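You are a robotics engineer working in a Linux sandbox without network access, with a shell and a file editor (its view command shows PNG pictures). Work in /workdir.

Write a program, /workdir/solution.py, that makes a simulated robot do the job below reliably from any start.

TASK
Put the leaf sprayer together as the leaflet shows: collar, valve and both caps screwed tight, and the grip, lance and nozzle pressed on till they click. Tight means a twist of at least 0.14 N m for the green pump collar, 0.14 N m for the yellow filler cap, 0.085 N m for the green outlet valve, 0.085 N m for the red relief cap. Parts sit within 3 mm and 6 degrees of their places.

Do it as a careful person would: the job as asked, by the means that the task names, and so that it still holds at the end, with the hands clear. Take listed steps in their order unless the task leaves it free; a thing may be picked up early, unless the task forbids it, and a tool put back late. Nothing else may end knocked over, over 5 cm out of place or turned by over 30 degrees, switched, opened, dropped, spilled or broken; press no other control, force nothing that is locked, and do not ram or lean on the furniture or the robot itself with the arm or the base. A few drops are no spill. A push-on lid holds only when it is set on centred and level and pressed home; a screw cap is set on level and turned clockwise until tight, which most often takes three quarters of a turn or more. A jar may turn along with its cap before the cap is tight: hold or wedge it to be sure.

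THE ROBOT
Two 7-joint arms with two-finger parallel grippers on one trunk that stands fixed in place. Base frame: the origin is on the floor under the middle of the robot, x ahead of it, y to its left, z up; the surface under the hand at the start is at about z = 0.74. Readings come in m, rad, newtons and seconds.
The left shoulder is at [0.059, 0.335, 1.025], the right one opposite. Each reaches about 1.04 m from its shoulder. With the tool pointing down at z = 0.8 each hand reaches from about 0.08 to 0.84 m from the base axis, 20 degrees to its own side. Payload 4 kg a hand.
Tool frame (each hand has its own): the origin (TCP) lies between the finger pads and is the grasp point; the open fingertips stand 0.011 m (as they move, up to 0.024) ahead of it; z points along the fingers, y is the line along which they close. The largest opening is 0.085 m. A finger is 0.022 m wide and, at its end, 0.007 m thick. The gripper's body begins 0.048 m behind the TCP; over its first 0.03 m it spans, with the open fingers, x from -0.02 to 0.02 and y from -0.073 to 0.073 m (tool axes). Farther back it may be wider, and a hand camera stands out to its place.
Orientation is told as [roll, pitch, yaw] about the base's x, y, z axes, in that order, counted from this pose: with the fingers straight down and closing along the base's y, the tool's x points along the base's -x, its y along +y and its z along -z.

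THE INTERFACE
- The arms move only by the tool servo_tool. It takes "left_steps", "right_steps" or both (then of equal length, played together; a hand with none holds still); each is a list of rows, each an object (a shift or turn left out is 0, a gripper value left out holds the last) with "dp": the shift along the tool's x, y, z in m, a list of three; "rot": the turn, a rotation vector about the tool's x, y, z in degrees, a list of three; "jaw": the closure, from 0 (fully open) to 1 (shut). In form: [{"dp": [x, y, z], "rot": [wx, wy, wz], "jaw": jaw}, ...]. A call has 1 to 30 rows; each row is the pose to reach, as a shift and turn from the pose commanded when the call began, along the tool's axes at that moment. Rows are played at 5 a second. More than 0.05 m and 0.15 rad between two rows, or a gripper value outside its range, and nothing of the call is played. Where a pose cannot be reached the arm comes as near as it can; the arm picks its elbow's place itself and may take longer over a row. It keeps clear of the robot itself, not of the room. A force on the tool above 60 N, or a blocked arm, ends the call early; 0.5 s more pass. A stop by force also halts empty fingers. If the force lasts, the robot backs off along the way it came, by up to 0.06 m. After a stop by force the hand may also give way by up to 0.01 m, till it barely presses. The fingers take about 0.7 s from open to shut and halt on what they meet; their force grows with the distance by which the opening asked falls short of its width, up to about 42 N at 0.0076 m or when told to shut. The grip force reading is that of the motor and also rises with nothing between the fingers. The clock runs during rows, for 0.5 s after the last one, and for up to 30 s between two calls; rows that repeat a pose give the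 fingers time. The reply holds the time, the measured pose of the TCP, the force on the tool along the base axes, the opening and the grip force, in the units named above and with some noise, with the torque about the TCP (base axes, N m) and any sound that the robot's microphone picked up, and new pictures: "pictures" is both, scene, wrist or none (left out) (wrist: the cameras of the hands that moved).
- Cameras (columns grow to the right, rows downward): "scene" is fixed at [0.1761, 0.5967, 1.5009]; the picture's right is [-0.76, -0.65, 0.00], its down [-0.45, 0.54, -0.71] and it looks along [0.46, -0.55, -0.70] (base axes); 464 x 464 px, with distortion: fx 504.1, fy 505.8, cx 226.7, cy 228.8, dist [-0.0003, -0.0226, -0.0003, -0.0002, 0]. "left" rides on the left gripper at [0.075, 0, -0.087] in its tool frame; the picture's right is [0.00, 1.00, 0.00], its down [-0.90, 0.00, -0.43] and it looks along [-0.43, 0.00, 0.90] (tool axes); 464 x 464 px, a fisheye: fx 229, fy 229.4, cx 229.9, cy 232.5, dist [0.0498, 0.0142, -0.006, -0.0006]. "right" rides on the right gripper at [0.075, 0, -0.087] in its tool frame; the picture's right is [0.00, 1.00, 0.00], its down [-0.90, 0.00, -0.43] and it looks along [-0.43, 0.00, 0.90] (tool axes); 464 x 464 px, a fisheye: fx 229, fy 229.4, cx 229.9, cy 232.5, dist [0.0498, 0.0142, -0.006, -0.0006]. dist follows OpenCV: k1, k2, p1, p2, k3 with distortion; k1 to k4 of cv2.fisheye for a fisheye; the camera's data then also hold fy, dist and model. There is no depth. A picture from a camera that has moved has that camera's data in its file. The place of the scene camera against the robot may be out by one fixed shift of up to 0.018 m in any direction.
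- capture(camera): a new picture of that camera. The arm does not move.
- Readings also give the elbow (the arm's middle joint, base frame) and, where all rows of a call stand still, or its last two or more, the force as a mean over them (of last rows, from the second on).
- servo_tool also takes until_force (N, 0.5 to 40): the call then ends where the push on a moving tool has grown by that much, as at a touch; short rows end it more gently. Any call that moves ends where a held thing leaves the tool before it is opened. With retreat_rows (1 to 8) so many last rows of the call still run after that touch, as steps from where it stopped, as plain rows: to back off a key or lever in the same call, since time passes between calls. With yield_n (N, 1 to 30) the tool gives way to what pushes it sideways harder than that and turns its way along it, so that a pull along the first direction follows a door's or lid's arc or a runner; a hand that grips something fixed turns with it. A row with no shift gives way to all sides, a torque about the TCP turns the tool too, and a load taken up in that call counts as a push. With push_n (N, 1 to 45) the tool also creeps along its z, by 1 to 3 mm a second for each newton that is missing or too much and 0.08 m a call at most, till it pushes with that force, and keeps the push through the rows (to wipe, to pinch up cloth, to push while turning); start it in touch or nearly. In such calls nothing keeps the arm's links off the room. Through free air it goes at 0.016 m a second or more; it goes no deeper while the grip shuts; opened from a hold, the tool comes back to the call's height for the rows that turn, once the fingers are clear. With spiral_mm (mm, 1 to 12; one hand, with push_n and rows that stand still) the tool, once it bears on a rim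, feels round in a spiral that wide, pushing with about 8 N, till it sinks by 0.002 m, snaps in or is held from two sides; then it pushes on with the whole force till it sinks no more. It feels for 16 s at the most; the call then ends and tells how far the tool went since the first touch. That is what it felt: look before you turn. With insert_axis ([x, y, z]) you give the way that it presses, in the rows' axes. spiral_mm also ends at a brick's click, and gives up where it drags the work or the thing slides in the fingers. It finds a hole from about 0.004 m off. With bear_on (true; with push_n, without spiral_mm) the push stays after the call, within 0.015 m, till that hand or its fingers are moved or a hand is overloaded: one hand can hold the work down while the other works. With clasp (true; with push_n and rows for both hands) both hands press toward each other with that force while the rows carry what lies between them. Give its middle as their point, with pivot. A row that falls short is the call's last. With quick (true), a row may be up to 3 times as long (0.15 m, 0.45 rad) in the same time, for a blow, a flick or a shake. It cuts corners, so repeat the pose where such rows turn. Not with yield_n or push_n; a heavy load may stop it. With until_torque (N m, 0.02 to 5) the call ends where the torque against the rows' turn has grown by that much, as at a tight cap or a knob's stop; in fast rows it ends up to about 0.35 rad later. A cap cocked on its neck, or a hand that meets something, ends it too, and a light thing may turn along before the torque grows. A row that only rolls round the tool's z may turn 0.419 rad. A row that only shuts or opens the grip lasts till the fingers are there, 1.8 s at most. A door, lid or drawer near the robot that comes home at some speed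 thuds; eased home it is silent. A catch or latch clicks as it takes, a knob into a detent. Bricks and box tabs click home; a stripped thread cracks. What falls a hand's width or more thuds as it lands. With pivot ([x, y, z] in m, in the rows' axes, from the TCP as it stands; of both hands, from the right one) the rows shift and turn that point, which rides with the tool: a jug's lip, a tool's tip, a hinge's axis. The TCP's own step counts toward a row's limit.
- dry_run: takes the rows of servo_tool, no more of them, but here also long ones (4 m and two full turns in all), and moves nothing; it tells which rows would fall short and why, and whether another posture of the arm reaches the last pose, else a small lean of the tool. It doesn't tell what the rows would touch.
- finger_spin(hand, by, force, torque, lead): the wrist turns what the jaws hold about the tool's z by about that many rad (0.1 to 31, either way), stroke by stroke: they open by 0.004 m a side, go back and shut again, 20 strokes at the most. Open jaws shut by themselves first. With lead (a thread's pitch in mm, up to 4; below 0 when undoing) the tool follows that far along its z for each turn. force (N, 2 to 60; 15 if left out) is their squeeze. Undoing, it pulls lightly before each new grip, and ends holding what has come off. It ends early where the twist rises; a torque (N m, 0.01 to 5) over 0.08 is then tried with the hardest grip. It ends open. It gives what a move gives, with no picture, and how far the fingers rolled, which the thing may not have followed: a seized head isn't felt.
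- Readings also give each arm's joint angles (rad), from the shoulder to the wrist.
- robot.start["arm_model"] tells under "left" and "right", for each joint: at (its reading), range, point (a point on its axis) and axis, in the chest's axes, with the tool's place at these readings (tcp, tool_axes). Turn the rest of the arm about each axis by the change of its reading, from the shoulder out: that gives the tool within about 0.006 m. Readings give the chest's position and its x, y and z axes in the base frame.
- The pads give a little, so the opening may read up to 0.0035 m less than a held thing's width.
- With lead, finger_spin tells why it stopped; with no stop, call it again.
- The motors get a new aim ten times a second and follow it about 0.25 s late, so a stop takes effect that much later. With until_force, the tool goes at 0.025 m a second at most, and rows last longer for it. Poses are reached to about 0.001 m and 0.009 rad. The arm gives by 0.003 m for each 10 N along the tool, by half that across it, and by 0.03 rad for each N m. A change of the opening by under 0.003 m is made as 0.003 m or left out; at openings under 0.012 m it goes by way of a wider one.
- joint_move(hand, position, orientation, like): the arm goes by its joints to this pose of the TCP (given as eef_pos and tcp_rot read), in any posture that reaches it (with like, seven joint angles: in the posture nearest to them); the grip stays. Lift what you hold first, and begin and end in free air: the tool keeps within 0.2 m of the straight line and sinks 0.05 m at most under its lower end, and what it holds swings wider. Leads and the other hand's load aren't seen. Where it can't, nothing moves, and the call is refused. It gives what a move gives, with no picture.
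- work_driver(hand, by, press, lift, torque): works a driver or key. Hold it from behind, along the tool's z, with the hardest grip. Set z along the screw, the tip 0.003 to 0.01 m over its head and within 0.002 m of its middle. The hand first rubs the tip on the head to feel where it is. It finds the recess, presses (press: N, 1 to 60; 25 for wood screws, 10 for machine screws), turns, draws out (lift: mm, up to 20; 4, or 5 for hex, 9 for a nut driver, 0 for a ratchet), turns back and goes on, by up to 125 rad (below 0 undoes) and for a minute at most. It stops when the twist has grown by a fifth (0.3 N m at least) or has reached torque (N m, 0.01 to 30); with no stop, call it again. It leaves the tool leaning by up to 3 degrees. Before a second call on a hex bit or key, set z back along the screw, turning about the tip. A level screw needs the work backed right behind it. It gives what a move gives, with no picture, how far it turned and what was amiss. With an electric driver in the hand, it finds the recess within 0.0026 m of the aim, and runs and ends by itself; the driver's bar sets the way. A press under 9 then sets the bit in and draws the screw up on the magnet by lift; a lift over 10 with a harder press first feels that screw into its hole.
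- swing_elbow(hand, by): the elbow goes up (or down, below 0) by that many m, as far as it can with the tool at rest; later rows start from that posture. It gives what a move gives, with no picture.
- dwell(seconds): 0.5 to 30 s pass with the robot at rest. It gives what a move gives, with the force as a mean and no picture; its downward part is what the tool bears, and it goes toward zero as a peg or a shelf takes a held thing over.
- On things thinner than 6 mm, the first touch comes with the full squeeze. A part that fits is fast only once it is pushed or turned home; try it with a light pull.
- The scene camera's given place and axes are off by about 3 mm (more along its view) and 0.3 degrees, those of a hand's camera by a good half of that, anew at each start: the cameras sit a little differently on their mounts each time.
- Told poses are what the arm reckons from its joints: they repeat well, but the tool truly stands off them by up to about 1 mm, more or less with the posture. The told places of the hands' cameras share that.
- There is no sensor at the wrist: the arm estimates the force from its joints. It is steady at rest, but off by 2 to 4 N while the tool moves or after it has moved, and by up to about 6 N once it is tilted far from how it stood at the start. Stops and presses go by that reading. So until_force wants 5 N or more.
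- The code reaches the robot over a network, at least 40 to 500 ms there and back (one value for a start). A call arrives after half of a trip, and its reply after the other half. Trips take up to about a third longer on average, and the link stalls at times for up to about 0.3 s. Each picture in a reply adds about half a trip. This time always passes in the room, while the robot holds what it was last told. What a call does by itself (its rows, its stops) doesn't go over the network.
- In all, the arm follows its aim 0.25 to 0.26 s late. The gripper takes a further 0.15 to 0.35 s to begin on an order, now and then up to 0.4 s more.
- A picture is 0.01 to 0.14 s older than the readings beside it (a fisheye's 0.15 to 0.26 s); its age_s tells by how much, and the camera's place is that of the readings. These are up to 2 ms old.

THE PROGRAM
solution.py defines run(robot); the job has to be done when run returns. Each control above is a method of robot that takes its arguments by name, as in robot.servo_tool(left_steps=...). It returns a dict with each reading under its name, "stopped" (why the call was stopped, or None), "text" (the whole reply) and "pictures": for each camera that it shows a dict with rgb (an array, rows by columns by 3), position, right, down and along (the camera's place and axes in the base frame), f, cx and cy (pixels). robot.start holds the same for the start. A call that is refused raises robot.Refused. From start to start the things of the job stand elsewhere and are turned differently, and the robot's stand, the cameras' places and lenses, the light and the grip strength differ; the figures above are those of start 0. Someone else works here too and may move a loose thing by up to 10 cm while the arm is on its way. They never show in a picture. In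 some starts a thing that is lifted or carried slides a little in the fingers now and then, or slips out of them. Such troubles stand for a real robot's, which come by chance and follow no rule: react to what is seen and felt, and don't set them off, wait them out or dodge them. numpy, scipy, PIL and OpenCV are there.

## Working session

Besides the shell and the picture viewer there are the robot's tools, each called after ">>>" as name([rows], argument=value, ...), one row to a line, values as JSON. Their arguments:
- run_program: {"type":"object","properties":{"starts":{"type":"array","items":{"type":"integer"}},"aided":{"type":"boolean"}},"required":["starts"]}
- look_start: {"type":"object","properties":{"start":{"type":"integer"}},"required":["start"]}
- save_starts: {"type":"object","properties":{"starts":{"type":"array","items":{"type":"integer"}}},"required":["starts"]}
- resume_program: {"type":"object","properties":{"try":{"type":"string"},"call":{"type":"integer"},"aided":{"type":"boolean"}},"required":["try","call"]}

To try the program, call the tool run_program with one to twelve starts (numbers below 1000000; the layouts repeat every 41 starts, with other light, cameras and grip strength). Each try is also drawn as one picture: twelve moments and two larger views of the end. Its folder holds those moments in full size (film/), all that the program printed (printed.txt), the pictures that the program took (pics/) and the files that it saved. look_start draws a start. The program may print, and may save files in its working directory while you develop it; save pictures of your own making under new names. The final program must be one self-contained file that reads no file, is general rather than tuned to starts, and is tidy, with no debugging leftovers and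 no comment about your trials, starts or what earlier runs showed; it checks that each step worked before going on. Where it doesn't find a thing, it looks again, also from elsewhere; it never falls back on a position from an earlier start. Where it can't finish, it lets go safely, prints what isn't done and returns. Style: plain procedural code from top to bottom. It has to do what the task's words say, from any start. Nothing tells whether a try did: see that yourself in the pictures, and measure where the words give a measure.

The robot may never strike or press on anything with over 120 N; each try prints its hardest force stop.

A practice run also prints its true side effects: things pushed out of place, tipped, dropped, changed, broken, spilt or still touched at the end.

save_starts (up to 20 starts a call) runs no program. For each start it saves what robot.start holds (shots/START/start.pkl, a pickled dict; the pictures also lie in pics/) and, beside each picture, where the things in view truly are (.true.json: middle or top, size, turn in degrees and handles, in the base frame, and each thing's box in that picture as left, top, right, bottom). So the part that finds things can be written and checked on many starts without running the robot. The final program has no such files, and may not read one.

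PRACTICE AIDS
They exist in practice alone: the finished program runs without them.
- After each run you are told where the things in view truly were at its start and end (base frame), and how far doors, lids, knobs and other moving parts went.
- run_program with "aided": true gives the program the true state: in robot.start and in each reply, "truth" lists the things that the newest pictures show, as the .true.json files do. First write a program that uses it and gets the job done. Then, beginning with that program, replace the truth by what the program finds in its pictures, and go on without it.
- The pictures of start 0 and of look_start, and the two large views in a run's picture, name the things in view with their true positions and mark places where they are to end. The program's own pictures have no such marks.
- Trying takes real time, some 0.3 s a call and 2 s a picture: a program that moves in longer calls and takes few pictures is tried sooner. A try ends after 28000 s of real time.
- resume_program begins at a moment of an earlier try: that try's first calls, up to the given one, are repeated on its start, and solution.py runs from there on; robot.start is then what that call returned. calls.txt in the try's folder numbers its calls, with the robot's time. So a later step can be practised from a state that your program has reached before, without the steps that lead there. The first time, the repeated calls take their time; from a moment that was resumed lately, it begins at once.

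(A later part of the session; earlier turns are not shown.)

```bash
cd /workdir; cat src/a_const.py src/c_world.py src/g_look.py
```

```text
"""Puts the leaf sprayer together as its leaflet shows.

Lengths are in mm and angles in degrees; only joint angles are in rad. A pose is a 4 x 4 matrix.
A part's own frame has its origin in the middle of its lower end and its z along its axis.
"""
import functools
import itertools
from types import SimpleNamespace

import cv2
import numpy as np
from scipy import ndimage
from scipy.spatial.transform import Rotation

X, Y, Z = np.eye(3)
DOWNWARD = np.diag([-1.0, 1.0, -1.0, 1.0])
HANDS = ("left", "right")
NOTHING = np.zeros((0, 16))

SHOULDER = np.array([60.0, 330.0, 1025.0])
UPPER_ARM, FOREARM, WRIST_TO_TCP, REACH = 420.8, 314.3, 309.5, 718
JOINT_LIMITS = np.array([2.0, 2.1, 2.9, 2.45, 2.3, 1.95, 2.85])
JOINT_STIFFNESS = 1.16e6  # N mm per rad
FULL_OPENING = 85.2
CAMERA = np.array([75.0, 0.0, -87.0])

TABLE_TOP, BOARD_TOP, TANK_HEIGHT = 740.0, 748.6, 95.0
SHELF_FRONT, SHELF_BOTTOM = 555, 1450  # no nearer and no lower than this are the shelf and the lamp over the table
CRUISING_HEIGHTS = np.array([125, 160, 200, 240, 280, 302, 340])  # above the table
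HOVER, PUSH = 16, 50  # how high above its neck a part is looked at; how far one is pushed out of a tight spot
LEEWAY = 6  # how much higher a part may be let go that has ridden up in the fingers
THREAD_LEAD, FREE_TURN = 3, 700  # mm a turn; the degrees that a cap goes before it begins to bind
TANK_WEIGHT, TANK_HOLD = 3, 0.018  # N; the twist in N m that friction holds the tank against, for each N on it

# The stands that the board has for some of the parts, from its middle: x, y, radius, height.
STANDS = {"barrel": (60, 180, 21, 20), "plunger": (60, 260, 19, 10), "grip": (-60, 330, 14, 14),
          "poppet": (-100, 250, 15, 5), "dip tube": (100, -350, 13, 30), "lance": (70, 340, 13, 20),
          "filter": (-100, -280, 13, 10)}

# The tank's necks: x, y, and their turned sections as for the parts.
PUMP, FILLER, RELIEF, OUTLET = (0, 58), (0, -60), (-36, 0), (36, 0)
NECKS = {PUMP: [(95, 115, 21.5), (115, 122, 16.75)], FILLER: [(95, 113, 25)],
         RELIEF: [(95, 112, 9.5)], OUTLET: [(95, 112, 9.5)]}
BORES = {PUMP: (120.9, 14.3), FILLER: (111.9, 20.4), RELIEF: (109.6, 6.1), OUTLET: (109.6, 6.1)}

# The parts in the leaflet's order.
#   sections: turned sections (from z, to z, radius[, radius at the upper end]); colours: one for each section
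#   holes: rims (z, radius) in the end faces
#   width, bands: the opening at which the fingers hold it, and the stretches of its axis where they may
#   neck, mouth, rest: where it goes, the height at which it meets its partner, the height at which it comes to rest
#   drop: how far it may fall when it is let go; home: its height once it is screwed or pressed on
#   twist: the least twist in N m, for those that are screwed on
PARTS = {
    "seal": dict(sections=[(0, 8, 21.5)], colours=["coral"], holes=[(0, 17.5), (8, 17.5)],
                 width=8, bands=[(0, 8)], neck=PUMP, mouth=122, rest=115.2, drop=7.5),
    "barrel": dict(sections=[(0, 88, 13.75), (88, 96, 21)], colours=["black"] * 2, holes=[(96, 11.8)],
                   width=42, bands=[(88, 96)], neck=PUMP, mouth=123, rest=35.4, drop=6),
    "ball": dict(sections=[(0, 18.8, 9.4)], colours=["blue"], holes=[],
                 width=19, bands=[(5.4, 13.4)], neck=PUMP, mouth=131.4, rest=39, drop=91),
    "plunger": dict(sections=[(0, 11, 10.5), (11, 107, 4), (107, 109, 4, 2.5)], colours=["coral", None, None], holes=[],
                    width=8, bands=[(75, 107)], neck=PUMP, mouth=131.4, rest=57.9, drop=7),
    "collar": dict(sections=[(0, 33, 26.7)], colours=["green"], holes=[(0, 22), (33, 4.7)],
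                   width=54, bands=[(0, 33)], neck=PUMP, mouth=167, rest=110.9, drop=1, home=104.9, twist=0.14),
    "grip": dict(sections=[(0, 14, 9.5), (14, 24, 20), (24, 29, 20, 15)], colours=["black"] * 3, holes=[],
                 width=40, bands=[(14, 24)], neck=PUMP, mouth=167, rest=156, drop=0, home=154.9),
    "poppet": dict(sections=[(0, 18, 5.5), (18, 28, 9.5)], colours=["brass"] * 2, holes=[],
                   width=19, bands=[(18, 28)], neck=RELIEF, mouth=112, rest=93.4, drop=4),
    "strainer": dict(sections=[(0, 3, 18, 20), (3, 42, 20), (42, 52, 25)], colours=["white"] * 3, holes=[(52, 17.5)],
                     width=50, bands=[(42, 52)], neck=FILLER, mouth=113, rest=70.4, drop=5),
    "red cap": dict(sections=[(0, 28, 14.75)], colours=["red"], holes=[(0, 10.25), (28, 2)],
                    width=30, bands=[(0, 28)], neck=RELIEF, mouth=122, rest=106.4, drop=1, home=100.4, twist=0.085),
    "yellow cap": dict(sections=[(0, 27, 29.5)], colours=["yellow"], holes=[(0, 25.25)],
                       width=59, bands=[(0, 27)], neck=FILLER, mouth=123, rest=107, drop=1, home=100.9, twist=0.14),
    "dip tube": dict(sections=[(0, 80, 4.5), (80, 96, 5.6), (96, 106, 9.5)], colours=["white"] * 3, holes=[(106, 2.5)],
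                     width=19, bands=[(96, 106)], neck=OUTLET, mouth=112, rest=15.4, drop=4),
    "valve": dict(sections=[(0, 20, 15), (20, 24, 15, 12.6), (24, 45, 12.6), (45, 59, 10.6)], colours=["green"] * 4,
                  holes=[(0, 10.7), (59, 5.2)],
                  width=21, bands=[(45, 59)], neck=OUTLET, mouth=122, rest=105.9, drop=1, home=99.9, twist=0.085),
    "lance": dict(sections=[(0, 12, 4.75), (12, 29, 9), (29, 75, 4.5), (75, 89, 8)], colours=["brass"] * 4,
                  holes=[(89, 5)],
                  width=16, bands=[(75, 89)], neck=OUTLET, mouth=159, rest=147.9, drop=0, home=146.9),
    "filter": dict(sections=[(0, 11, 4.3), (11, 19, 7.9)], colours=[None, "blue"], holes=[(19, 2)],
                   width=16, bands=[(11, 19)], neck=OUTLET, mouth=236, rest=224.9, drop=1),
    "nozzle": dict(sections=[(0, 32, 12), (32, 34, 12, 10)], colours=["orange"] * 2, holes=[(0, 8.5)],
                   width=24, bands=[(0, 32), (0, 17)], neck=OUTLET, mouth=244, rest=230.6, drop=0, home=225),
}

# The nozzle's spout points along its x: the height of the spout's axis, and its sections.
SPOUT_HEIGHT, SPOUT = 26, [(10, 21, 6.5), (21, 26, 6.5, 3)]

# The valve's button: how far it stands out from the axis, from z, to z.
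BUTTON = 20, 32, 44

# Colours by hue, saturation and value against the tank's white: a shade has the colour where all terms are above 0.
COLOURS = {
    "red": lambda h, s, v: [(h + 14) / 5, (13 - h) / 4, (s - 0.33) / 0.1, (v - 0.1) / 0.1],
    "coral": lambda h, s, v: [(h - 4) / 4, (21 - h) / 4, (s + 0.3 * v - 0.74) / 0.1, (v - 0.12) / 0.1],
    "orange": lambda h, s, v: [(h - 11) / 4, (31 - h) / 4, (s + 0.45 * v - h / 100 - 0.73) / 0.1, (v - 0.15) / 0.1],
    "brass": lambda h, s, v: [(h + 35 * s - 56) / 4, (h - 15 - 15 * np.minimum(v, 1)) / 4, (72 - h) / 5,
                              (s - 0.13) / 0.1, (v - 0.1) / 0.1],
    "yellow": lambda h, s, v: [(h + 20 * s - 48) / 4, (58 - h) / 5, (s + 0.3 * v - 0.73) / 0.1, (v - 0.15) / 0.1],
    "green": lambda h, s, v: [(h - 65) / 15, (170 - h) / 15, (s - 0.15) / 0.1, (v - 0.04) / 0.05],
    "blue": lambda h, s, v: [(h - 200) / 10, (262 - h) / 10, (s - 0.18) / 0.1, (v - 0.12) / 0.1],
    "black": lambda h, s, v: [(np.maximum(0.55 - 0.58 * s, 0.22) - v) / 0.1],
    "white": lambda h, s, v: [(0.52 - s - 0.33 * np.minimum(v, 1)) / 0.1, (v - 0.33) / 0.1],
}

state = SimpleNamespace()


# ---------------------------------------------------------------- what stands on the table

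def height(name):
    return PARTS[name]["sections"][-1][1]


def middle(name, T):
    return carry(T, height(name) / 2 * Z)


def spun_like(name, T, like):
    """The pose T of a part; a round one is turned about its axis to be as near as it can to the pose like."""
    return T if name == "nozzle" else T @ turn(Z, heading(T[:3, :3].T @ like[:3, 0]))


def turned_pieces(name):
    """The frame, the section and the colour of each turned piece of a part."""
    pieces = [(np.eye(4), s, colour or "plain") for s, colour in zip(PARTS[name]["sections"], PARTS[name]["colours"])]
    return pieces + [(pose(SPOUT_HEIGHT * Z) @ turn(Y, 90), s, "orange") for s in SPOUT if name == "nozzle"]


@functools.lru_cache(None)
def part_solids(name):
    if name == "seal":
        return np.vstack([placed(turn(Z, a), box(17.5, 21.3, -3, 3, 0, 8)) for a in range(0, 360, 15)])
    return np.vstack([placed(frame, cylinder((s[2] + s[-1]) / 2, s[0], s[1])) for frame, s, _ in turned_pieces(name)])


def part_hull(name):
    """The solids of a part that a hand keeps clear of. The valve's button may point any way."""
    return np.vstack([part_solids(name), cylinder(*BUTTON) if name == "valve" else NOTHING])


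@functools.lru_cache(None)
def part_skin(name):
    return skin(part_solids(name), 6)


def tank_solids(skip=None):
    """The tank with all that is on it so far, in its own frame."""
    solids = [box(-60, 60, -100, 100, 0, TANK_HEIGHT), box(-8, 8, -152, -100, 24, 88)]
    solids += [cylinder(r, z0, z1, *neck) for neck, sections in NECKS.items() for z0, z1, r in sections]
    return np.vstack(solids + [placed(T, part_hull(name)) for name, T in state.mounted.items() if name != skip])


def stands(skip=None, grow=0):
    solids = [cylinder(r + grow, -8, h, x, y) for name, (x, y, r, h) in STANDS.items() if name != skip]
    return placed(state.board, solids)


def leaflet():
    return placed(state.board @ pose((178, 0, -9)) @ turn(Y, 28), box(0, 60, 25, 495, -20, 315))


def screens(name):
    """What may hide this part from a camera: the leaflet, the stands, the tank and the other parts."""
    others = [placed(T, part_hull(n)) for n, T in state.loose.items() if n != name]
    return np.vstack([leaflet(), stands(), placed(state.tank, tank_solids(name))] + others)


def slab(top):
    """A solid that covers the whole table up to this height."""
    return box(200, 1200, -1200, 1200, 600, top)


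def floors():
    return np.vstack([slab(TABLE_TOP), placed(state.board, box(-150, 150, -400, 400, -20, 0))])


def obstacles(skip=None):
    """All that the hands keep clear of. Till the tank is found, that is the whole space where it may stand."""
    if state.tank is None:
        return np.array([slab(TABLE_TOP), box(400, 900, -600, 600, 600, TABLE_TOP + 140),
                         box(770, 1100, -100, 600, 600, 1020)])
    return np.vstack([floors(), screens(skip)])


def floor_under(point):
    """The height of the table, the board or the tank's top at this place."""
    if (abs(carry(inverse(state.tank), point)[:2]) < [60, 100]).all():
        return BOARD_TOP + TANK_HEIGHT
    return BOARD_TOP if (abs(carry(inverse(state.board), point)[:2]) < [150, 400]).all() else TABLE_TOP


def floors_near(point, radius=12):
    return [floor_under(point + radius * d) for d in (X, -X, Y, -Y)]


def on_neck(name, z):
    """The pose in the tank's frame of a part that stands on its neck at this height."""
    return pose((*PARTS[name]["neck"], z)) @ turn(Z, 180)


# ---------------------------------------------------------------- looking round

def photograph(hand):
    return developed(hand, state.robot.capture(camera=hand)["pictures"][hand])


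def view(target, distance, hands=HANDS, unlike=(), slopes=(0, 180)):
    """Takes a hand to where it sees the target, if possible not as in the pictures unlike. Gives a list of pictures."""
    for _ in range(2):
        choice = viewpoint(np.array(target, float), distance, hands, [camera(p)[:3, 3] for p in unlike], slopes)
        if choice and attempt(travel, *choice):
            return [photograph(choice[0])]
    return []


def track_tank(picture, others=()):
    """Updates the tank's pose from a picture that shows it about where it was, or at one of the others. False if not.

    A view from the side tells the distance badly, so it serves only to check that the tank has stood still.
    """
    things, held = assembly(), carried()
    starts = [shifted(T, (BOARD_TOP - T[2, 3]) * Z) for T in (state.tank, *others)]
    fits = [fit(things, T, [picture], held, [6, 6, 0.7, 0.1, 0.1, 4], reaches=(10, 6, 3, 2, 1.5)) for T in starts]
    score, T = max(((support(things, T, [picture], held), T) for T in fits), key=lambda f: f[0])
    if angle(camera(picture)[:3, 2], -Z) > 45 and not others:
        T = fit(things, starts[0], [picture], held, [0.2, 0.2, 0.7, 0.05, 0.05, 0.2], reaches=(3, 2, 1.5))
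        if support(things, T, [picture], held) < score - 0.15:
            return False
    if score > 0.45:
        state.tank = pose(T[:3, 3]) @ turn(Z, heading(T[:3, 0]))
    return score > 0.45


def find_tank(hands=HANDS):
    """Looks for the tank from high above, from one place after the other. Gives the last picture."""
    pictures = []
    for target in ((600, -50), (560, -200), (560, 150), (700, -100), (480, 0)):
        pictures += view((*target, BOARD_TOP + TANK_HEIGHT), 200, hands, pictures)
        T = search_tank(pictures) if pictures else None
        if T is not None:
            state.tank = T
            return pictures[-1]
    raise Trouble("the tank is not to be seen")


def calibrate(hand):
    """Looks at the tank from three sides to learn the camera's white and its true place on the hand."""
    pictures = []
    for _ in range(3):
        pictures += view(carry(state.tank, 115 * Z), 55, [hand], pictures)
        if pictures and not track_tank(pictures[-1]):
            raise Trouble("the tank is not where it was")
    if len(pictures) > 1:
        balance_white(pictures)
        state.tank = fit(assembly(), shifted(state.tank, (BOARD_TOP - state.tank[2, 3]) * Z), pictures, NOTHING,
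                         [6, 6, 0.05, 0.05, 0.05, 4], reaches=(6, 4, 3, 2, 1.5, 1.5), with_camera=True)
    return pictures


def survey():
    """Finds the tank, the board under it and the loose parts."""
    first = [developed(hand, state.reading["pictures"][hand]) for hand in HANDS]
    for picture in first:
        state.white[picture.hand] = np.float32([1.04, 1, 0.93]) * np.percentile(picture.rgb[..., 0], 97)
    state.tank = search_tank(first)
    if state.tank is None:
        find_tank()
    state.board = state.tank
    state.at_work = "left"
    for hand, side in (("right", -1), ("left", 1)):
        for _ in range(3):
            try:
                state.album += calibrate(hand)
                break
            except Trouble:
                find_tank()
        if gap(state.board, state.tank)[0] < 12:
            state.board = state.tank
        for x, y in ((130, 90), (70, 330), (-130, 330), (-150, 90)):
            state.album += view(carry(state.board, (x, side * y, 0)), 210, [hand])
    search_parts(list(PARTS), state.album)


def spot(name, place, distance):
    """Looks at a place, not as in the last picture, and searches the last pictures for a part. True if it is found."""
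    pictures = view((*place[:2], floor_under(place)), distance, unlike=state.album[-1:])
    state.album += pictures
    if pictures:
        track_tank(pictures[0])
    search_parts([name], state.album[-3:])
    return name in state.loose


def search_round(name, near):
    """Looks for a part in ever wider circles round a place. True if it is found, and seen again from elsewhere."""
    state.loose.pop(name, None)
    state.album, state.lost[name] = [], near
    places = [near] * 2 + [carry(state.board, (x, y, 0)) for x in (-150, 110, -300) for y in (-330, -110, 110, 330)]
    for place in sorted(places, key=lambda p: np.linalg.norm(p - near)):
        if spot(name, place, 190) and spot(name, middle(name, state.loose.pop(name)), 130):
            return True
    state.misses[name] = []
    return False


def look_closely(name, picture):
    """Measures a loose part anew in a picture from nearby. False if it is not about where it was.

    Less is asked of a view from low down, which shows the part's unlit side.
    """
    T, things, blockers = state.loose[name], {name: np.eye(4)}, screens(name)
    earlier = [p for p in best_views(name, T, state.album, 3) if support(things, T, [p], blockers) > 0.4]
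    state.album.append(picture)
    upright = [pose(middle(name, T) - height(name) / 2 * Z)] if T[2, 2] < 0.97 else []
    T = max((measure(name, U, [picture] + earlier) for U in [T] + upright), key=lambda f: f[0])[1]
    T = fit(things, T, [picture], blockers, [1.5, 1.5, 0.1, 0.3, 0.3, 3], pose(middle(name, T)), (3, 2, 1.5))
    low = angle(unit(camera(picture)[:3, 3] - middle(name, T)), Z) > 55
    if support(things, T, [picture], blockers) + overlap(name, T, picture, blockers) / 2 < (0.46 if low else 0.58):
        return False
    state.loose[name] = spun_like(name, T, state.loose[name])
    return True


def look_in_hand(hand, picture, margin):
    """Measures how the part sits in the fingers. That it has slid, or also tipped, has to fit better by the margin."""
    name, H = state.held[hand]
    tool, things, swivel = measured(hand), {name: np.eye(4)}, 0.1 if name == "ball" else 1
    level = unit(np.cross(tool[:3, 1], Z))
    contact = pose(carry(tool, (tip(opening(hand)) - 6) * Z), np.c_[level, tool[:3, 1], np.cross(level, tool[:3, 1])])
    away, best = unit(middle(name, tool @ H) - camera(picture)[:3, 3]), -1
    for slack, reaches in (([0.3, 0.5, 1, 0.3 * swivel, 0.3 * swivel, swivel], (3, 2, 1.5)),
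                           ([1.5, 1, 1.5, 0.1, 0.1, swivel], (9, 6, 4, 3, 2, 1.5)),
                           ([3, 1, 4, swivel, 9 * swivel, 3 * swivel], (16, 12, 9, 6, 4, 3, 2, 1.5))):
        T = fit(things, tool @ H, [picture], NOTHING, slack, contact, reaches)
        score = max(support(things, shifted(T, by * away), [picture], NOTHING, False) for by in (0, 2))
        if score > best + margin:
            state.held[hand] = name, spun_like(name, inverse(tool) @ T, H)
        best = max(best, score)


def relocate_tank(hands=HANDS):
    """Looks at the tank from above where it was, and searches for it if it is not there. Gives a picture of it."""
    pictures = view(carry(state.tank, 115 * Z), 110, hands)
    return pictures[0] if pictures and track_tank(pictures[0]) else find_tank(hands)


def look_at_rod(pictures):
    """The plunger leans in the barrel till the collar is on: measures which way. False if it is not there."""
    things, foot = {"plunger": np.eye(4)}, state.tank @ on_neck("plunger", PARTS["plunger"]["rest"]) @ pose(5 * Z)
    blockers = placed(state.tank, tank_solids("plunger"))
    leans = [(way, lean) for lean in (0.5, 2, 3.5, 5, 6.5, 8)
             for way in np.linspace(0, 360, int(4 * lean), endpoint=False)]
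    poses = [foot @ turn(Z, way) @ turn(Y, lean) @ pose(-5 * Z) for way, lean in leans]
    poses = sorted(poses, key=lambda T: -support(things, T, pictures, blockers))[:5]
    poses = [fit(things, T, pictures, blockers, [0.4, 0.4, 1, 2, 2, 0.1], foot, (3, 2, 1.5)) for T in poses]
    score, T = max(((support(things, T, pictures, blockers), T) for T in poses), key=lambda f: f[0])
    state.mounted["plunger"] = inverse(state.tank) @ T
    return score > 0.33


def look_at_spout(hand):
    """Measures from above, with the other hand's camera, which way the held nozzle points.

    A nozzle that is taken lying may roll between the fingers, and they hide its spout from their own camera.
    """
    name, H = state.held[hand]
    T, things, state.at_work = measured(hand) @ H, {name: np.eye(4)}, other(hand)
    pictures = view(carry(T, (12, 0, SPOUT_HEIGHT)), 70, [other(hand)], slopes=(0, 0))
    if pictures:
        fits = [fit(things, T @ turn(Z, by), pictures, NOTHING, [2, 2, 1, 0.5, 0.5, 10]) for by in range(-24, 25, 12)]
        score, U = max(((support(things, U, pictures, NOTHING), U) for U in fits), key=lambda f: f[0])
        if score > 0.45:
            state.held[hand] = name, H @ turn(Z, heading(T[:3, :3].T @ U[:3, 0]))
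    park(other(hand))
    state.at_work = hand


def look_at_seat(name, pictures):
    """Whether the pictures show a part sitting on its neck, level and low enough."""
    things, blockers = {name: np.eye(4)}, placed(state.tank, tank_solids(name))
    seat = state.tank @ state.mounted[name]
    T = fit(things, seat, pictures, blockers, [0.5, 0.5, 4, 1.5, 1.5, 10], seat @ pose(height(name) / 2 * Z))
    return support(things, T, pictures, blockers) > 0.38 and -7 < T[2, 3] - seat[2, 3] < 4.5 and angle(T[:3, 2], Z) < 12
```

```bash
cd /workdir; cat dev/log.py; cut -c1-200 runs/029_start101/log.txt | head -150
```

```text
# ---- development logging
import pickle, time, traceback, copy, os
np.set_printoptions(suppress=True, precision=1, linewidth=200)
TRUE={'seal':'pump seal','barrel':'pump barrel','ball':'valve ball','plunger':'pump plunger','collar':'green pump collar','grip':'black pump grip','poppet':'relief poppet','strainer':'filler strainer','red cap':'red relief cap','yellow cap':'yellow filler cap','dip tube':'dip tube','valve':'green outlet valve','lance':'brass lance','filter':'nozzle filter','nozzle':'orange nozzle'}
D=SimpleNamespace(f=None,n=0,pic=0,truth={},depth=0,step='')
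def L(*a):
    if D.f is None: D.f=open('log.txt','a')
    D.f.write('%6.1f '%state.reading['time']+' '*D.depth+' '.join(str(x) for x in a)+'\n'); D.f.flush()
def snapshot(): return {k:v for k,v in vars(state).items() if k not in('robot','album','reading')}|{'reading':{k:v for k,v in state.reading.items() if k not in('pictures',)}}
class Spy:
    def __init__(s,r): s.r=r; s.Refused=r.Refused; s.start=r.start
    def __getattr__(s,c):
        def call(**k):
            r=getattr(s.r,c)(**k); D.n+=1
            if r.get('truth'): D.truth={t['name']:t for t in r['truth']}
            if c=='capture': return r
            h=k.get('hand') or ('left' if 'left_steps' in k else 'right' if 'right_steps' in k else state.at_work or 'left')
            old,state.reading=state.reading,r; T=measured(h)
            p=carry(inverse(state.tank),T[:3,3]) if state.tank is not None else T[:3,3]
            L('#%d'%D.n,c[:5],h[0],len(k.get(h+'_steps',[])),{a:b for a,b in k.items() if a.startswith(('until','push','spir'))} or '','p',p,'sl %.0f yaw %.1f'%(slant(T),heading(T[:3,1])),'F',force(h),'Tz %.2f'%r[h+'_ft_torque'][2],'w %.1f'%opening(h),'q',joints(h)[[1,2,5,6]],
              'HEARD %s'%r['heard'] if r.get('heard') else '','STOP '+r['stopped'][:150] if r['stopped'] else '')
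            for l in r['text'].split('\n'):
                if 'leant' in l: L('LEANT',l); print('#%d'%D.n,l)
            if headroom(T)<62: L('HEADROOM %.0f'%headroom(T))
            if r['stopped']: open('stops.txt','a').write('#%d %s\n'%(D.n,r['text']))
            return r
        return call
def tdiff(name,T):
    t=D.truth.get(TRUE[name])
    if not t or T is None: return ''
    return 'err %s tilt %.0f/%d'%(carry(T,[7*(name=='nozzle'),0,height(name)/2])-np.array(t['centre'])*1000,angle(T[:3,2],Z),t['tilt'])+(' yaw %.0f/%d'%(heading(T[:3,0]),t['yaw']) if name=='nozzle' else '')
def ttank():
    t=D.truth.get('sprayer tank')
    return t and pose([t['centre'][0]*1000,t['centre'][1]*1000,BOARD_TOP])@turn(Z,t['yaw']+90)@pose((0,25.5,0))
def tseat(name):
    t=D.truth.get(TRUE[name]); K=ttank()
    return '' if not t or K is None else 'TRUE seat %s tilt %d relyaw %d'%(carry(inverse(K),np.array(t['centre'])*1000)-[*PARTS[name]['neck'],height(name)/2],t['tilt'],rel(name)[0])
def rel(name):
    t,k=D.truth.get(TRUE[name]),D.truth.get('sprayer tank')
    return t and k and (wrapped(t['yaw']-k['yaw']),k['yaw'],round(t['centre'][2]*1000-BOARD_TOP-height(name)/2,1))
def wrap(fn,after=None,enter=False):
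    f=globals()[fn]
    def g(*a,**k):
        if enter: L('>',fn,*[x for x in a if isinstance(x,(str,int,float))]); D.depth+=1
        t=time.process_time()
        try: r=f(*a,**k)
        except Trouble as e: L('TROUBLE in',fn,e); raise
        finally: D.depth-=enter
        if after: L(fn,after(r,*a),'cpu %.1f'%(time.process_time()-t))
        return r
    globals()[fn]=g
_dev=developed
def developed(hand,shot):
    p=_dev(hand,shot); D.pic+=1; p.id=D.pic; os.makedirs('snap',exist_ok=True)
    pickle.dump(dict(snapshot(),picture=dict(vars(p),rgb=np.uint8(p.rgb)),truth=D.truth,step=D.step),open('snap/%03d.pkl'%D.pic,'wb')); L('picture',D.pic); return p
_sup=support
def support(*a): D.sup=_sup(*a); return D.sup
def _tank(r,*a):
    K=ttank(); return '%s sup %.2f at %s %.1f'%(r,D.sup,state.tank[:3,3],heading(state.tank[:3,0]))+('' if K is None else ' err %s %.1f'%(state.tank[:3,3]-K[:3,3],wrapped(heading(state.tank[:3,0])-heading(K[:3,0]))))
wrap('track_tank',_tank)
wrap('look_closely',lambda r,n,p:'%s sup %.2f %s'%(r,D.sup,tdiff(n,state.loose[n])))
_las=look_at_spout
def look_at_spout(h):
    T=measured(h)@state.held[h][1]; k=D.pic; L('> look_at_spout'); _las(h); U=measured(h)@state.held[h][1]
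    L('look_at_spout','pics',D.pic-k,'yaw before %.1f after %.1f'%(heading(T[:3,0]),heading(U[:3,0])),tdiff('nozzle',U))
_lih=look_in_hand
def look_in_hand(h,p,m):
    n,H=state.held[h]; r=_lih(h,p,m); H2=state.held[h][1]; c=(tip(state.width)-6)*Z; M=H2@inverse(H)
    L('look_in_hand','sup %.2f'%support({n:np.eye(4)},measured(h)@H2,[p],NOTHING),'moved',carry(M,c)-c,Rotation.from_matrix(M[:3,:3]).as_rotvec(degrees=True),tdiff(n,measured(h)@H2),'| before',tdiff(n,measured(h)@H)); return r
wrap('look_at_rod',lambda r,p:'%s sup %.2f top %s %s'%(r,D.sup,carry(state.mounted['plunger'],109*Z),tdiff('plunger',state.tank@state.mounted['plunger'])))
_fit=fit
def fit(*a,**k): D.fit=_fit(*a,**k); return D.fit
wrap('look_at_seat',lambda r,n,p:'%s %s tilt %.1f sup %.2f %s'%(r,(inverse(state.tank@state.mounted[n])@D.fit)[:3,3],angle(D.fit[:3,2],Z),D.sup,tseat(n)))
wrap('feel_for_hole',lambda r,h:r,True)
wrap('search_parts',lambda r,ns,p:'missing %s'%[n for n in ns if n not in state.loose])
wrap('plan_move',lambda r,n,c,t,b:r and '%s slant %.0f lean %.0f w %d+%d%s%s'%(r.hand,slant(state.loose[n]@r.grasp),slant(r.grasp),r.width,r.extra,' BOLD'*b,' ODD'*(c is not grasps(n))))
wrap('plan_stroke',lambda r,n:r and '%s lean %.0f yaw %d span %d'%(r.hand,slant(r.grasp),r.yaw,r.span))
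wrap('tank_follows',lambda r,*a:'%.1f turned %.0f rel %s'%(r,state.turned[D.step]+a[2],rel(D.step)))
wrap('lower',lambda r,*a:'z %.1f'%r)
wrap('calibrate',lambda r,h:'%s %s white %s'%(state.mount[h][:3,3],Rotation.from_matrix(state.mount[h][:3,:3]).as_rotvec(degrees=True)*10,state.white[h]))
for fn in 'survey take insert set_down screw stroke check_seat search_round recover put_away park find_tank relocate_tank'.split(): wrap(fn,enter=True)
wrap('press',lambda r,*a:r,True)
wrap('travel')
_mount=mount
def mount(name):
    D.step=name; os.makedirs('snap',exist_ok=True); k=0
    while os.path.exists('snap/step_%s_%d.pkl'%(name,k)): k+=1
    pickle.dump(dict(snapshot(),call=D.n),open('snap/step_%s_%d.pkl'%(name,k),'wb')); L('=== MOUNT',name,'call',D.n); _mount(name)
_run=run
def run(robot):
    t=time.time()
    try:
        _run(Spy(robot))
        if D.truth:
            seen={}; ps=[]
            for k in range(3): ps+=view(carry(state.tank,150*Z),170,unlike=ps,slopes=(35,180)); seen.update(D.truth)
            D.truth=seen
            for n in state.mounted: L('FINAL',n,tseat(n))
            L('FINAL tank',rel('tank' if 0 else 'collar'))
            for h in HANDS: park(h)
    except Exception: L(traceback.format_exc()); print(traceback.format_exc()[-600:])
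    L('END real %.0f cpu %.0f'%(time.time()-t,time.process_time()))
   0.0 > survey
   0.0  picture 1
   0.0  picture 2
   0.0  > park left
   4.5   #1 servo l 17  p [-131.7  609.3  253.5] sl 0 yaw -180.0 F [0.  0.1 0.3] Tz -0.18 w 85.3 q [ 0.5 -0.5  1.3  1.9]  
   6.9  #2 servo r 8  p [ 14.5 -11.8 170. ] sl 0 yaw 49.9 F [ 0.8 -0.9 -0.5] Tz 0.08 w 85.3 q [ 0.9 -0.2  1.4  1.9]  
   6.9  picture 3
   6.9  track_tank True sup 0.95 at [610.8 -50.6 749.6] 0.2 err [ 0.8 -1.1  1. ] 0.2 cpu 0.0
  11.0  #4 servo r 14  p [-13.9 -11.3 170.4] sl 0 yaw -50.0 F [ 1.1 -1.1 -0.4] Tz 0.07 w 85.3 q [0.8 0.2 1.3 0.3]  
  11.0  picture 4
  11.0  track_tank True sup 0.93 at [608.  -49.7 749.2] 0.3 err [-2.  -0.2  0.6] 0.3 cpu 0.0
  15.1  #6 servo r 14  p [ -8.7  15.4 170.3] sl 0 yaw -150.0 F [ 2.5  0.  -0.8] Tz 0.04 w 85.3 q [ 0.9  0.6  1.4 -1.3]  
  15.1  picture 5
  15.1  track_tank True sup 0.84 at [609.  -46.9 749.2] 0.3 err [-1.   2.6  0.6] 0.3 cpu 0.0
  15.1  calibrate [ 0.3 -1.9  0.1] [0.7 0.5 0.3] white [218.2 209.4 189.4] cpu 0.6
  17.6  #8 servo r 5  p [ 84.5 -84.6 206.1] sl 12 yaw -170.2 F [ 2.2 -1.8  0.3] Tz 0.05 w 85.3 q [ 0.8  0.7  1.2 -1.4]  
  17.6  picture 6
  20.4  #10 servo r 8  p [  78.7 -314.4  210.7] sl 0 yaw 150.0 F [ 2.  -0.9  1.1] Tz 0.07 w 85.3 q [ 0.9  0.8  1.5 -1.8]  
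  20.4  picture 7
  22.8  #12 servo r 6  p [-116.8 -318.3  210.3] sl 0 yaw 130.2 F [ 1.8 -0.2 -0.8] Tz -0.10 w 85.3 q [ 0.5  1.   1.2 -1.9]  
  25.1  #13 swing r 0  p [-116.1 -318.5  210.5] sl 0 yaw 130.2 F [ 0.9 -1.4 -1.8] Tz -0.06 w 85.3 q [ 0.4  0.3  1.1 -2.2]  
  25.1  picture 8
  27.9  #15 servo r 8  p [-146.4  -71.5  210.3] sl 0 yaw 169.7 F [ 2.3 -0.7 -1.2] Tz 0.05 w 85.3 q [ 0.4  0.   1.1 -2.2]  
  27.9  picture 9
  27.9  > park right
  31.7   #17 servo r 13  p [-131.5 -511.   250.9] sl 0 yaw -160.0 F [ 1.3 -0.1  0. ] Tz 0.09 w 85.3 q [ 0.4  0.1  1.3 -0.7]  
  36.5  #18 servo l 19  p [  2.6  16.6 169.1] sl 0 yaw 169.9 F [ 0.   0.1 -0.5] Tz 0.00 w 85.3 q [ 1.  -0.4  1.5  1. ]  
  36.5  picture 10
  36.5  track_tank True sup 0.90 at [609.  -48.6 744.3] 0.3 err [-1.   0.9 -4.3] 0.3 cpu 0.0
  40.6  #20 servo l 14  p [-17.7   0.9 170.6] sl 0 yaw -89.9 F [ 1.  -0.1  0.5] Tz -0.01 w 85.3 q [ 0.9 -0.1  1.4 -0.7]  
  40.6  picture 11
  40.6  track_tank True sup 0.91 at [609.6 -51.8 744.3] 0.3 err [-0.4 -2.3 -4.3] 0.3 cpu 0.0
  44.5  #22 servo l 13  p [-12.7 -10.5 171.4] sl 12 yaw -9.6 F [ 0.8 -0.6  0.3] Tz -0.09 w 85.3 q [ 0.8  0.2  1.  -1.9]  
  44.5  picture 12
  44.5  track_tank True sup 0.92 at [612.4 -51.6 744.8] 0.2 err [ 2.4 -2.1 -3.8] 0.2 cpu 0.0
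  44.5  calibrate [-1.4  0.9 -4.4] [-0.  -0.6 -0.1] white [196.3 194.4 175.8] cpu 0.6
  46.8  #24 servo l 5  p [ 86.6  89.9 206.2] sl 12 yaw -9.9 F [ 0.8 -0.2  0.8] Tz -0.04 w 85.3 q [ 0.9  0.2  1.3 -1.8]  
  46.8  picture 13
  49.5  #26 servo l 7  p [ 65.5 312.6 210. ] sl 0 yaw -10.1 F [ 0.5  0.3 -0.2] Tz -0.04 w 85.3 q [ 0.8  0.2  1.4 -1.4]  
  49.5  picture 14
  51.9  #28 servo l 6  p [-127.9  311.8  209.7] sl 0 yaw 9.9 F [ 0.  -0.1  0. ] Tz -0.09 w 85.3 q [ 0.4  0.3  1.1 -1.8]  
  51.9  picture 15
  54.7  #30 servo l 8  p [-152.4   71.5  209.8] sl 0 yaw -9.6 F [0.3 1.5 0.3] Tz -0.07 w 85.3 q [ 0.5  0.1  1.2 -2. ]  
  54.7  picture 16
  54.7  search_parts missing [] cpu 68.7
  54.7 === MOUNT seal call 31
  54.7 has_dropped_in False  cpu 0.0
  54.7 plan_move right slant 16 lean 0 w 8+16 cpu 1.8
  54.7 OVER ['dip tube', 'seal', 'plunger'] DEEP ['filter', 'poppet', 'barrel', 'strainer']
  54.7 > take seal
  54.7  > park left
  89.3   #32 servo l 17  p [-127.9  610.5  251. ] sl 0 yaw -19.6 F [ 0.9 -0.1 -1.4] Tz 0.03 w 85.3 q [ 0.4  0.2  1.3 -0.6]  
  94.4  #33 servo r 21  p [-166.4   94.7   69.5] sl 16 yaw -31.7 F [ 0.9 -1.2 -0.9] Tz 0.00 w 23.5 q [ 0.7 -0.3  0.7 -0.4]  
  94.4  picture 17
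  94.4  look_closely True sup 0.74 err [ 0.3  0.7 -1. ] tilt 16/16 cpu 0.6
  98.4  #35 servo r 11 {'until_force': 7} p [-152.7   95.5   25.6] sl 16 yaw -32.0 F [ 1.7 -0.6  0.3] Tz -0.01 w 23.5 q [ 0.8 -0.3  0.6 -0.5]  
  99.7  #36 servo r 1  p [-152.8   95.5   25.9] sl 16 yaw -32.0 F [ 2.1 -0.4  0.7] Tz 0.03 w 7.6 q [ 0.8 -0.3  0.6 -0.5]  
 101.3  #37 servo r 4  p [-153.8   95.4   60.8] sl 16 yaw -32.0 F [ 2.5 -0.5 -1.3] Tz -0.08 w 7.6 q [ 0.7 -0.3  0.7 -0.4]  
 101.3 > insert right seal
 106.4  #38 servo r 20  p [ -8.5  42.8 164.2] sl 0 yaw -119.6 F [ 1.  -1.3  0.3] Tz 0.03 w 7.6 q [ 0.9 -0.2  1.3 -1.1]  
 106.4  picture 18
 106.4  look_in_hand sup 0.76 moved [-0.3 -0.1 -1.1] [ 0.1 -0.  -0. ] err [ 0.2  0.4 -0.5] tilt 0/3 | before err [ 0.5  0.2 -1.6] tilt 0/3
 106.4  bring target z 122.7 cpu 0.5
 106.4  track_tank True sup 0.87 at [610.1 -49.  748.6] 0.2 err [ 0.1  0.5 -0. ] 0.2 cpu 0.0
 108.3  #40 servo r 3 {'until_force': 7} p [ -7.9  42.5 151.6] sl 0 yaw -119.6 F [3.1 0.5 0.1] Tz 0.16 w 7.6 q [ 0.9 -0.2  1.3 -1.1]  
 110.2  #41 servo r 1  p [ -8.   42.6 151.6] sl 0 yaw -119.6 F [ 1.9 -0.9  0.1] Tz -0.03 w 15.7 q [ 0.9 -0.1  1.3 -1.1]  
 111.5  #42 servo r 3  p [ -8.9  42.9 196.5] sl 0 yaw -119.6 F [ 1.2 -1.7 -2.2] Tz 0.08 w 15.7 q [ 0.9 -0.1  1.4 -1.1]  
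 112.9  #43 servo r 1  p [ -8.8  42.9 196.5] sl 0 yaw -119.6 F [ 1.3 -1.7 -2.2] Tz 0.09 w 0.0 q [ 0.9 -0.1  1.4 -1.1]  
 112.9  DEV OVER seal 126.0
 112.9  TROUBLE in insert the seal has slipped
 112.9 > recover seal
 112.9  > put_away right
 113.8   #44 servo r 1  p [ -8.8  42.9 196.5] sl 0 yaw -119.6 F [ 1.3 -1.7 -2.2] Tz 0.09 w 0.0 q [ 0.9 -0.1  1.4 -1.1]  
 115.2   #45 servo r 1  p [ -8.8  42.9 196.5] sl 0 yaw -119.6 F [ 1.3 -1.7 -2.2] Tz 0.09 w 8.1 q [ 0.9 -0.1  1.4 -1.1]  
 116.8   #46 servo r 4  p [ -8.1  41.9 241.7] sl 0 yaw -119.6 F [ 1.7 -0.8 -0.6] Tz -0.01 w 8.1 q [ 0.9 -0.1  1.6 -1.1]  
 116.8  > relocate_tank
 118.2   #47 servo r 3  p [-13.6  11.3 225.5] sl 0 yaw -129.9 F [ 1.  -0.1 -0.5] Tz 0.09 w 8.1 q [ 0.8 -0.1  1.5 -1.2]  
 118.2   picture 19
 118.2   track_tank True sup 0.89 at [610.  -48.9 748.4] 0.3 err [-0.   0.6 -0.2] 0.3 cpu 0.0
 118.2 === MOUNT seal call 48
 118.2 > search_round seal
 121.5  #49 servo r 10  p [-31.1  56.2 283.7] sl 12 yaw 169.5 F [ 2.3 -1.9 -0.1] Tz 0.00 w 8.1 q [ 0.6  0.1  1.2 -2.3]  
 121.5  picture 20
 121.5  track_tank True sup 0.95 at [610.2 -49.1 748.4] 0.1 err [ 0.2  0.4 -0.2] 0.1 cpu 0.0
 121.5  search_parts missing ['seal'] cpu 0.0
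 121.5  > park right
 126.3   #51 servo r 17  p [-133.2 -510.6  252. ] sl 0 yaw -160.4 F [ 1.3 -0.5  0.1] Tz -0.04 w 8.1 q [ 0.4  0.1  1.3 -0.7]  
 130.6  #52 servo l 17  p [-32.8  59.9 283.3] sl 12 yaw 10.6 F [ 0.4  0.3 -0.3] Tz -0.07 w 85.3 q [ 0.6  0.2  1.2 -2.2]  
 130.6  picture 21
 130.6  track_tank True sup 0.95 at [610.4 -49.9 748.4] 0.3 err [ 0.4 -0.4 -0.2] 0.3 cpu 0.0
 130.6  search_parts missing [] cpu 4.6
 136.9  #54 servo l 1  p [-32.8  61.  283.5] sl 12 yaw 10.6 F [ 0.5  0.3 -0.2] Tz -0.08 w 85.3 q [ 0.6  0.2  1.2 -2.2]  
 141.3  #55 joint l 0  p [-74.4  81.  276.6] sl 48 yaw -1.3 F [-1.  -1.4  1.2] Tz 0.34 w 85.3 q [ 0.2  0.1  0.  -2.7]  
 142.9  #56 servo l 4  p [-88.3  91.3 186.9] sl 48 yaw -1.3 F [0.4 0.2 1.8] Tz -0.08 w 85.3 q [ 0.4  0.5 -0.3 -2.4]  
 142.9  picture 22
 142.9  track_tank True sup 0.86 at [610.5 -49.8 748.6] 0.3 err [ 0.5 -0.3 -0. ] 0.3 cpu 0.0
 142.9  search_parts missing [] cpu 6.3
 142.9 > relocate_tank
 151.3  #58 servo l 3  p [-73.9  81.3 276.6] sl 48 yaw -1.4 F [-0.6 -0.8  0. ] Tz 0.11 w 85.3 q [ 0.2  0.1  0.  -2.5]  
 158.8  #59 joint l 0  p [-17.1   6.1 242.2] sl 0 yaw -110.0 F [ 0.9 -0.4  0.2] Tz 0.05 w 85.3 q [ 0.9 -0.   1.7 -0.3]  
 159.9  #60 servo l 2  p [-16.7   6.  225. ] sl 0 yaw -109.9 F [0.5 0.7 0.6] Tz -0.26 w 85.3 q [ 0.9 -0.   1.6 -0.3]  
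 159.9  picture 23
 159.9  track_tank True sup 0.93 at [610.8 -50.  748.5] 0.3 err [ 0.8 -0.5 -0.1] 0.3 cpu 0.0
 159.9 track_tank True sup 0.91 at [610.8 -50.  748.4] 0.2 err [ 0.8 -0.5 -0.2] 0.2 cpu 0.0
 159.9 look_at_seat True [ 0.1 -0.1 -1.9] tilt 0.7 sup 0.92 TRUE seat [  0.   -0.5 115.4] tilt 0 relyaw 72 cpu 0.0
 159.9 has_dropped_in True TRUE seat [  0.   -0.5 115.4] tilt 0 relyaw 72 cpu 12.2
 159.9 === MOUNT barrel call 61
 159.9 has_dropped_in False  cpu 0.0
 159.9 plan_move left slant 30 lean 56 w 42+16 cpu 1.0
 159.9 > take barrel
 166.2  #62 servo l 18  p [ 61.8 529.2  65. ] sl 30 yaw -9.8 F [ 1.6  0.  -2.5] Tz -0.16 w 58.3 q [ 1.2  0.   1.6 -0.9]  
 166.2  picture 24
 166.2  look_closely True sup 0.56 err [ 0.6 -1.5 -1.9] tilt 85/85 cpu 0.2
 170.0  #64 servo l 12 {'until_force': 7} p [ 58.8 505.4  25.2] sl 29 yaw -9.7 F [ 1.3  1.6 -1.6] Tz -0.07 w 58.3 q [ 1.2  0.   1.5 -0.9]  
 172.1  #65 servo l 1  p [ 58.7 505.8  25.6] sl 29 yaw -9.7 F [ 1.2  1.6 -1.5] Tz -0.06 w 42.1 q [ 1.2  0.   1.5 -0.9]  
 173.6  #66 servo l 4  p [ 58.4 505.5  60. ] sl 29 yaw -9.7 F [ 2.8  2.1 -1.8] Tz -0.23 w 42.1 q [ 1.2  0.   1.6 -0.9]  
 173.6 > insert left barrel
 179.2  #67 servo l 22  p [ -8.6  48.7 248. ] sl 56 yaw -44.0 F [-2.9 -2.3  3.7] Tz 0.07 w 42.1 q [ 1.   0.5  1.4 -1.8]  
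 179.2  picture 25
 179.2  look_in_hand sup 0.51 moved [-1.6  0.5 -0.6] [-0.  -0.1 -0. ] err [ 0.3 -0.6 -2.2] tilt 0/1 | before err [ 1.   0.8 -1.1] tilt 0/1
 179.2  bring target z 41.2 cpu 0.5
 179.2  track_tank True sup 0.83 at [611.1 -50.4 748.5] 0.5 err [ 1.1 -0.9 -0.1] 0.5 cpu 0.0
 186.4  #69 servo l 28 {'until_force': 7} p [ -8.   50.5 143.8] sl 56 yaw -43.9 F [-2.5 -2.6  4.5] Tz 0.12 w 42.1 q [ 1.1  0.5  1.2 -1.9]  STOP stopped in row 28 (left hand): the force on the tool cha
 186.4  lower z 34.3 cpu 0.0
 187.8 #70 servo l 1  p [ -8.   50.5 143.8] sl 56 yaw -43.9 F [-2.3 -2.7  4.1] Tz 0.15 w 50.8 q [ 1.1  0.5  1.2 -1.9]  
 189.3 #71 servo l 4  p [-34.9  23.5 169.7] sl 56 yaw -44.0 F [-1.9 -1.1  4.4] Tz -0.01 w 50.8 q [ 1.1  0.5  1.3 -1.9]  
 189.3 picture 26
 189.3 > check_seat barrel
 189.3  track_tank True sup 0.72 at [610.6 -50.4 748.3] 0.3 err [ 0.6 -0.9 -0.3] 0.3 cpu 0.0
 189.3  look_at_seat True [-0.1 -0.2 -1.7] tilt 0.4 sup 0.69 TRUE seat [ 0.  -0.5 35.4] tilt 0 relyaw 20 cpu 0.0
 189.3 === MOUNT ball call 72
 189.3 has_dropped_in False  cpu 0.0
 189.3 plan_move left slant 0 lean 0 w 19+16 cpu 0.5
 189.3 > take ball
 194.4  #73 servo l 15  p [-169.1  222.9   66.4] sl 0 yaw -74.7 F [ 1.4  0.5 -0.6] Tz 0.02 w 34.8 q [ 0.6  0.   0.6 -0.6]  
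 194.4  picture 27
 194.4  look_closely True sup 0.81 err [ 0.2 -0.1  0.4] tilt 0/0 cpu 0.1
 194.4  TROUBLE in take the ball lies otherwise than it seemed
 194.4 > recover ball
 194.4  > relocate_tank
 198.3   #75 servo l 12  p [-13.4  11.3 224.7] sl 0 yaw -129.8 F [0.3 1.1 0.3] Tz -0.06 w 34.8 q [ 0.9 -0.1  1.6  0. ]  
 198.3   picture 28
 198.3   track_tank True sup 0.84 at [610.6 -49.9 748.1] 0.2 err [ 0.6 -0.4 -0.5] 0.2 cpu 0.0
 198.3  > check_seat barrel
 198.3   track_tank True sup 0.84 at [610.6 -49.9 748.1] 0.2 err [ 0.6 -0.4 -0.5] 0.2 cpu 0.0
 198.3   look_at_seat True [ 0.1 -0.2 -1.1] tilt 0.4 sup 0.85 TRUE seat [ 0.  -0.5 35.4] tilt 0 relyaw 20 cpu 0.0
 198.3 === MOUNT ball call 76
 198.3 has_dropped_in False  cpu 0.0
 198.3 plan_move left slant 0 lean 0 w 19+16 cpu 0.5
 198.3 > take ball
```

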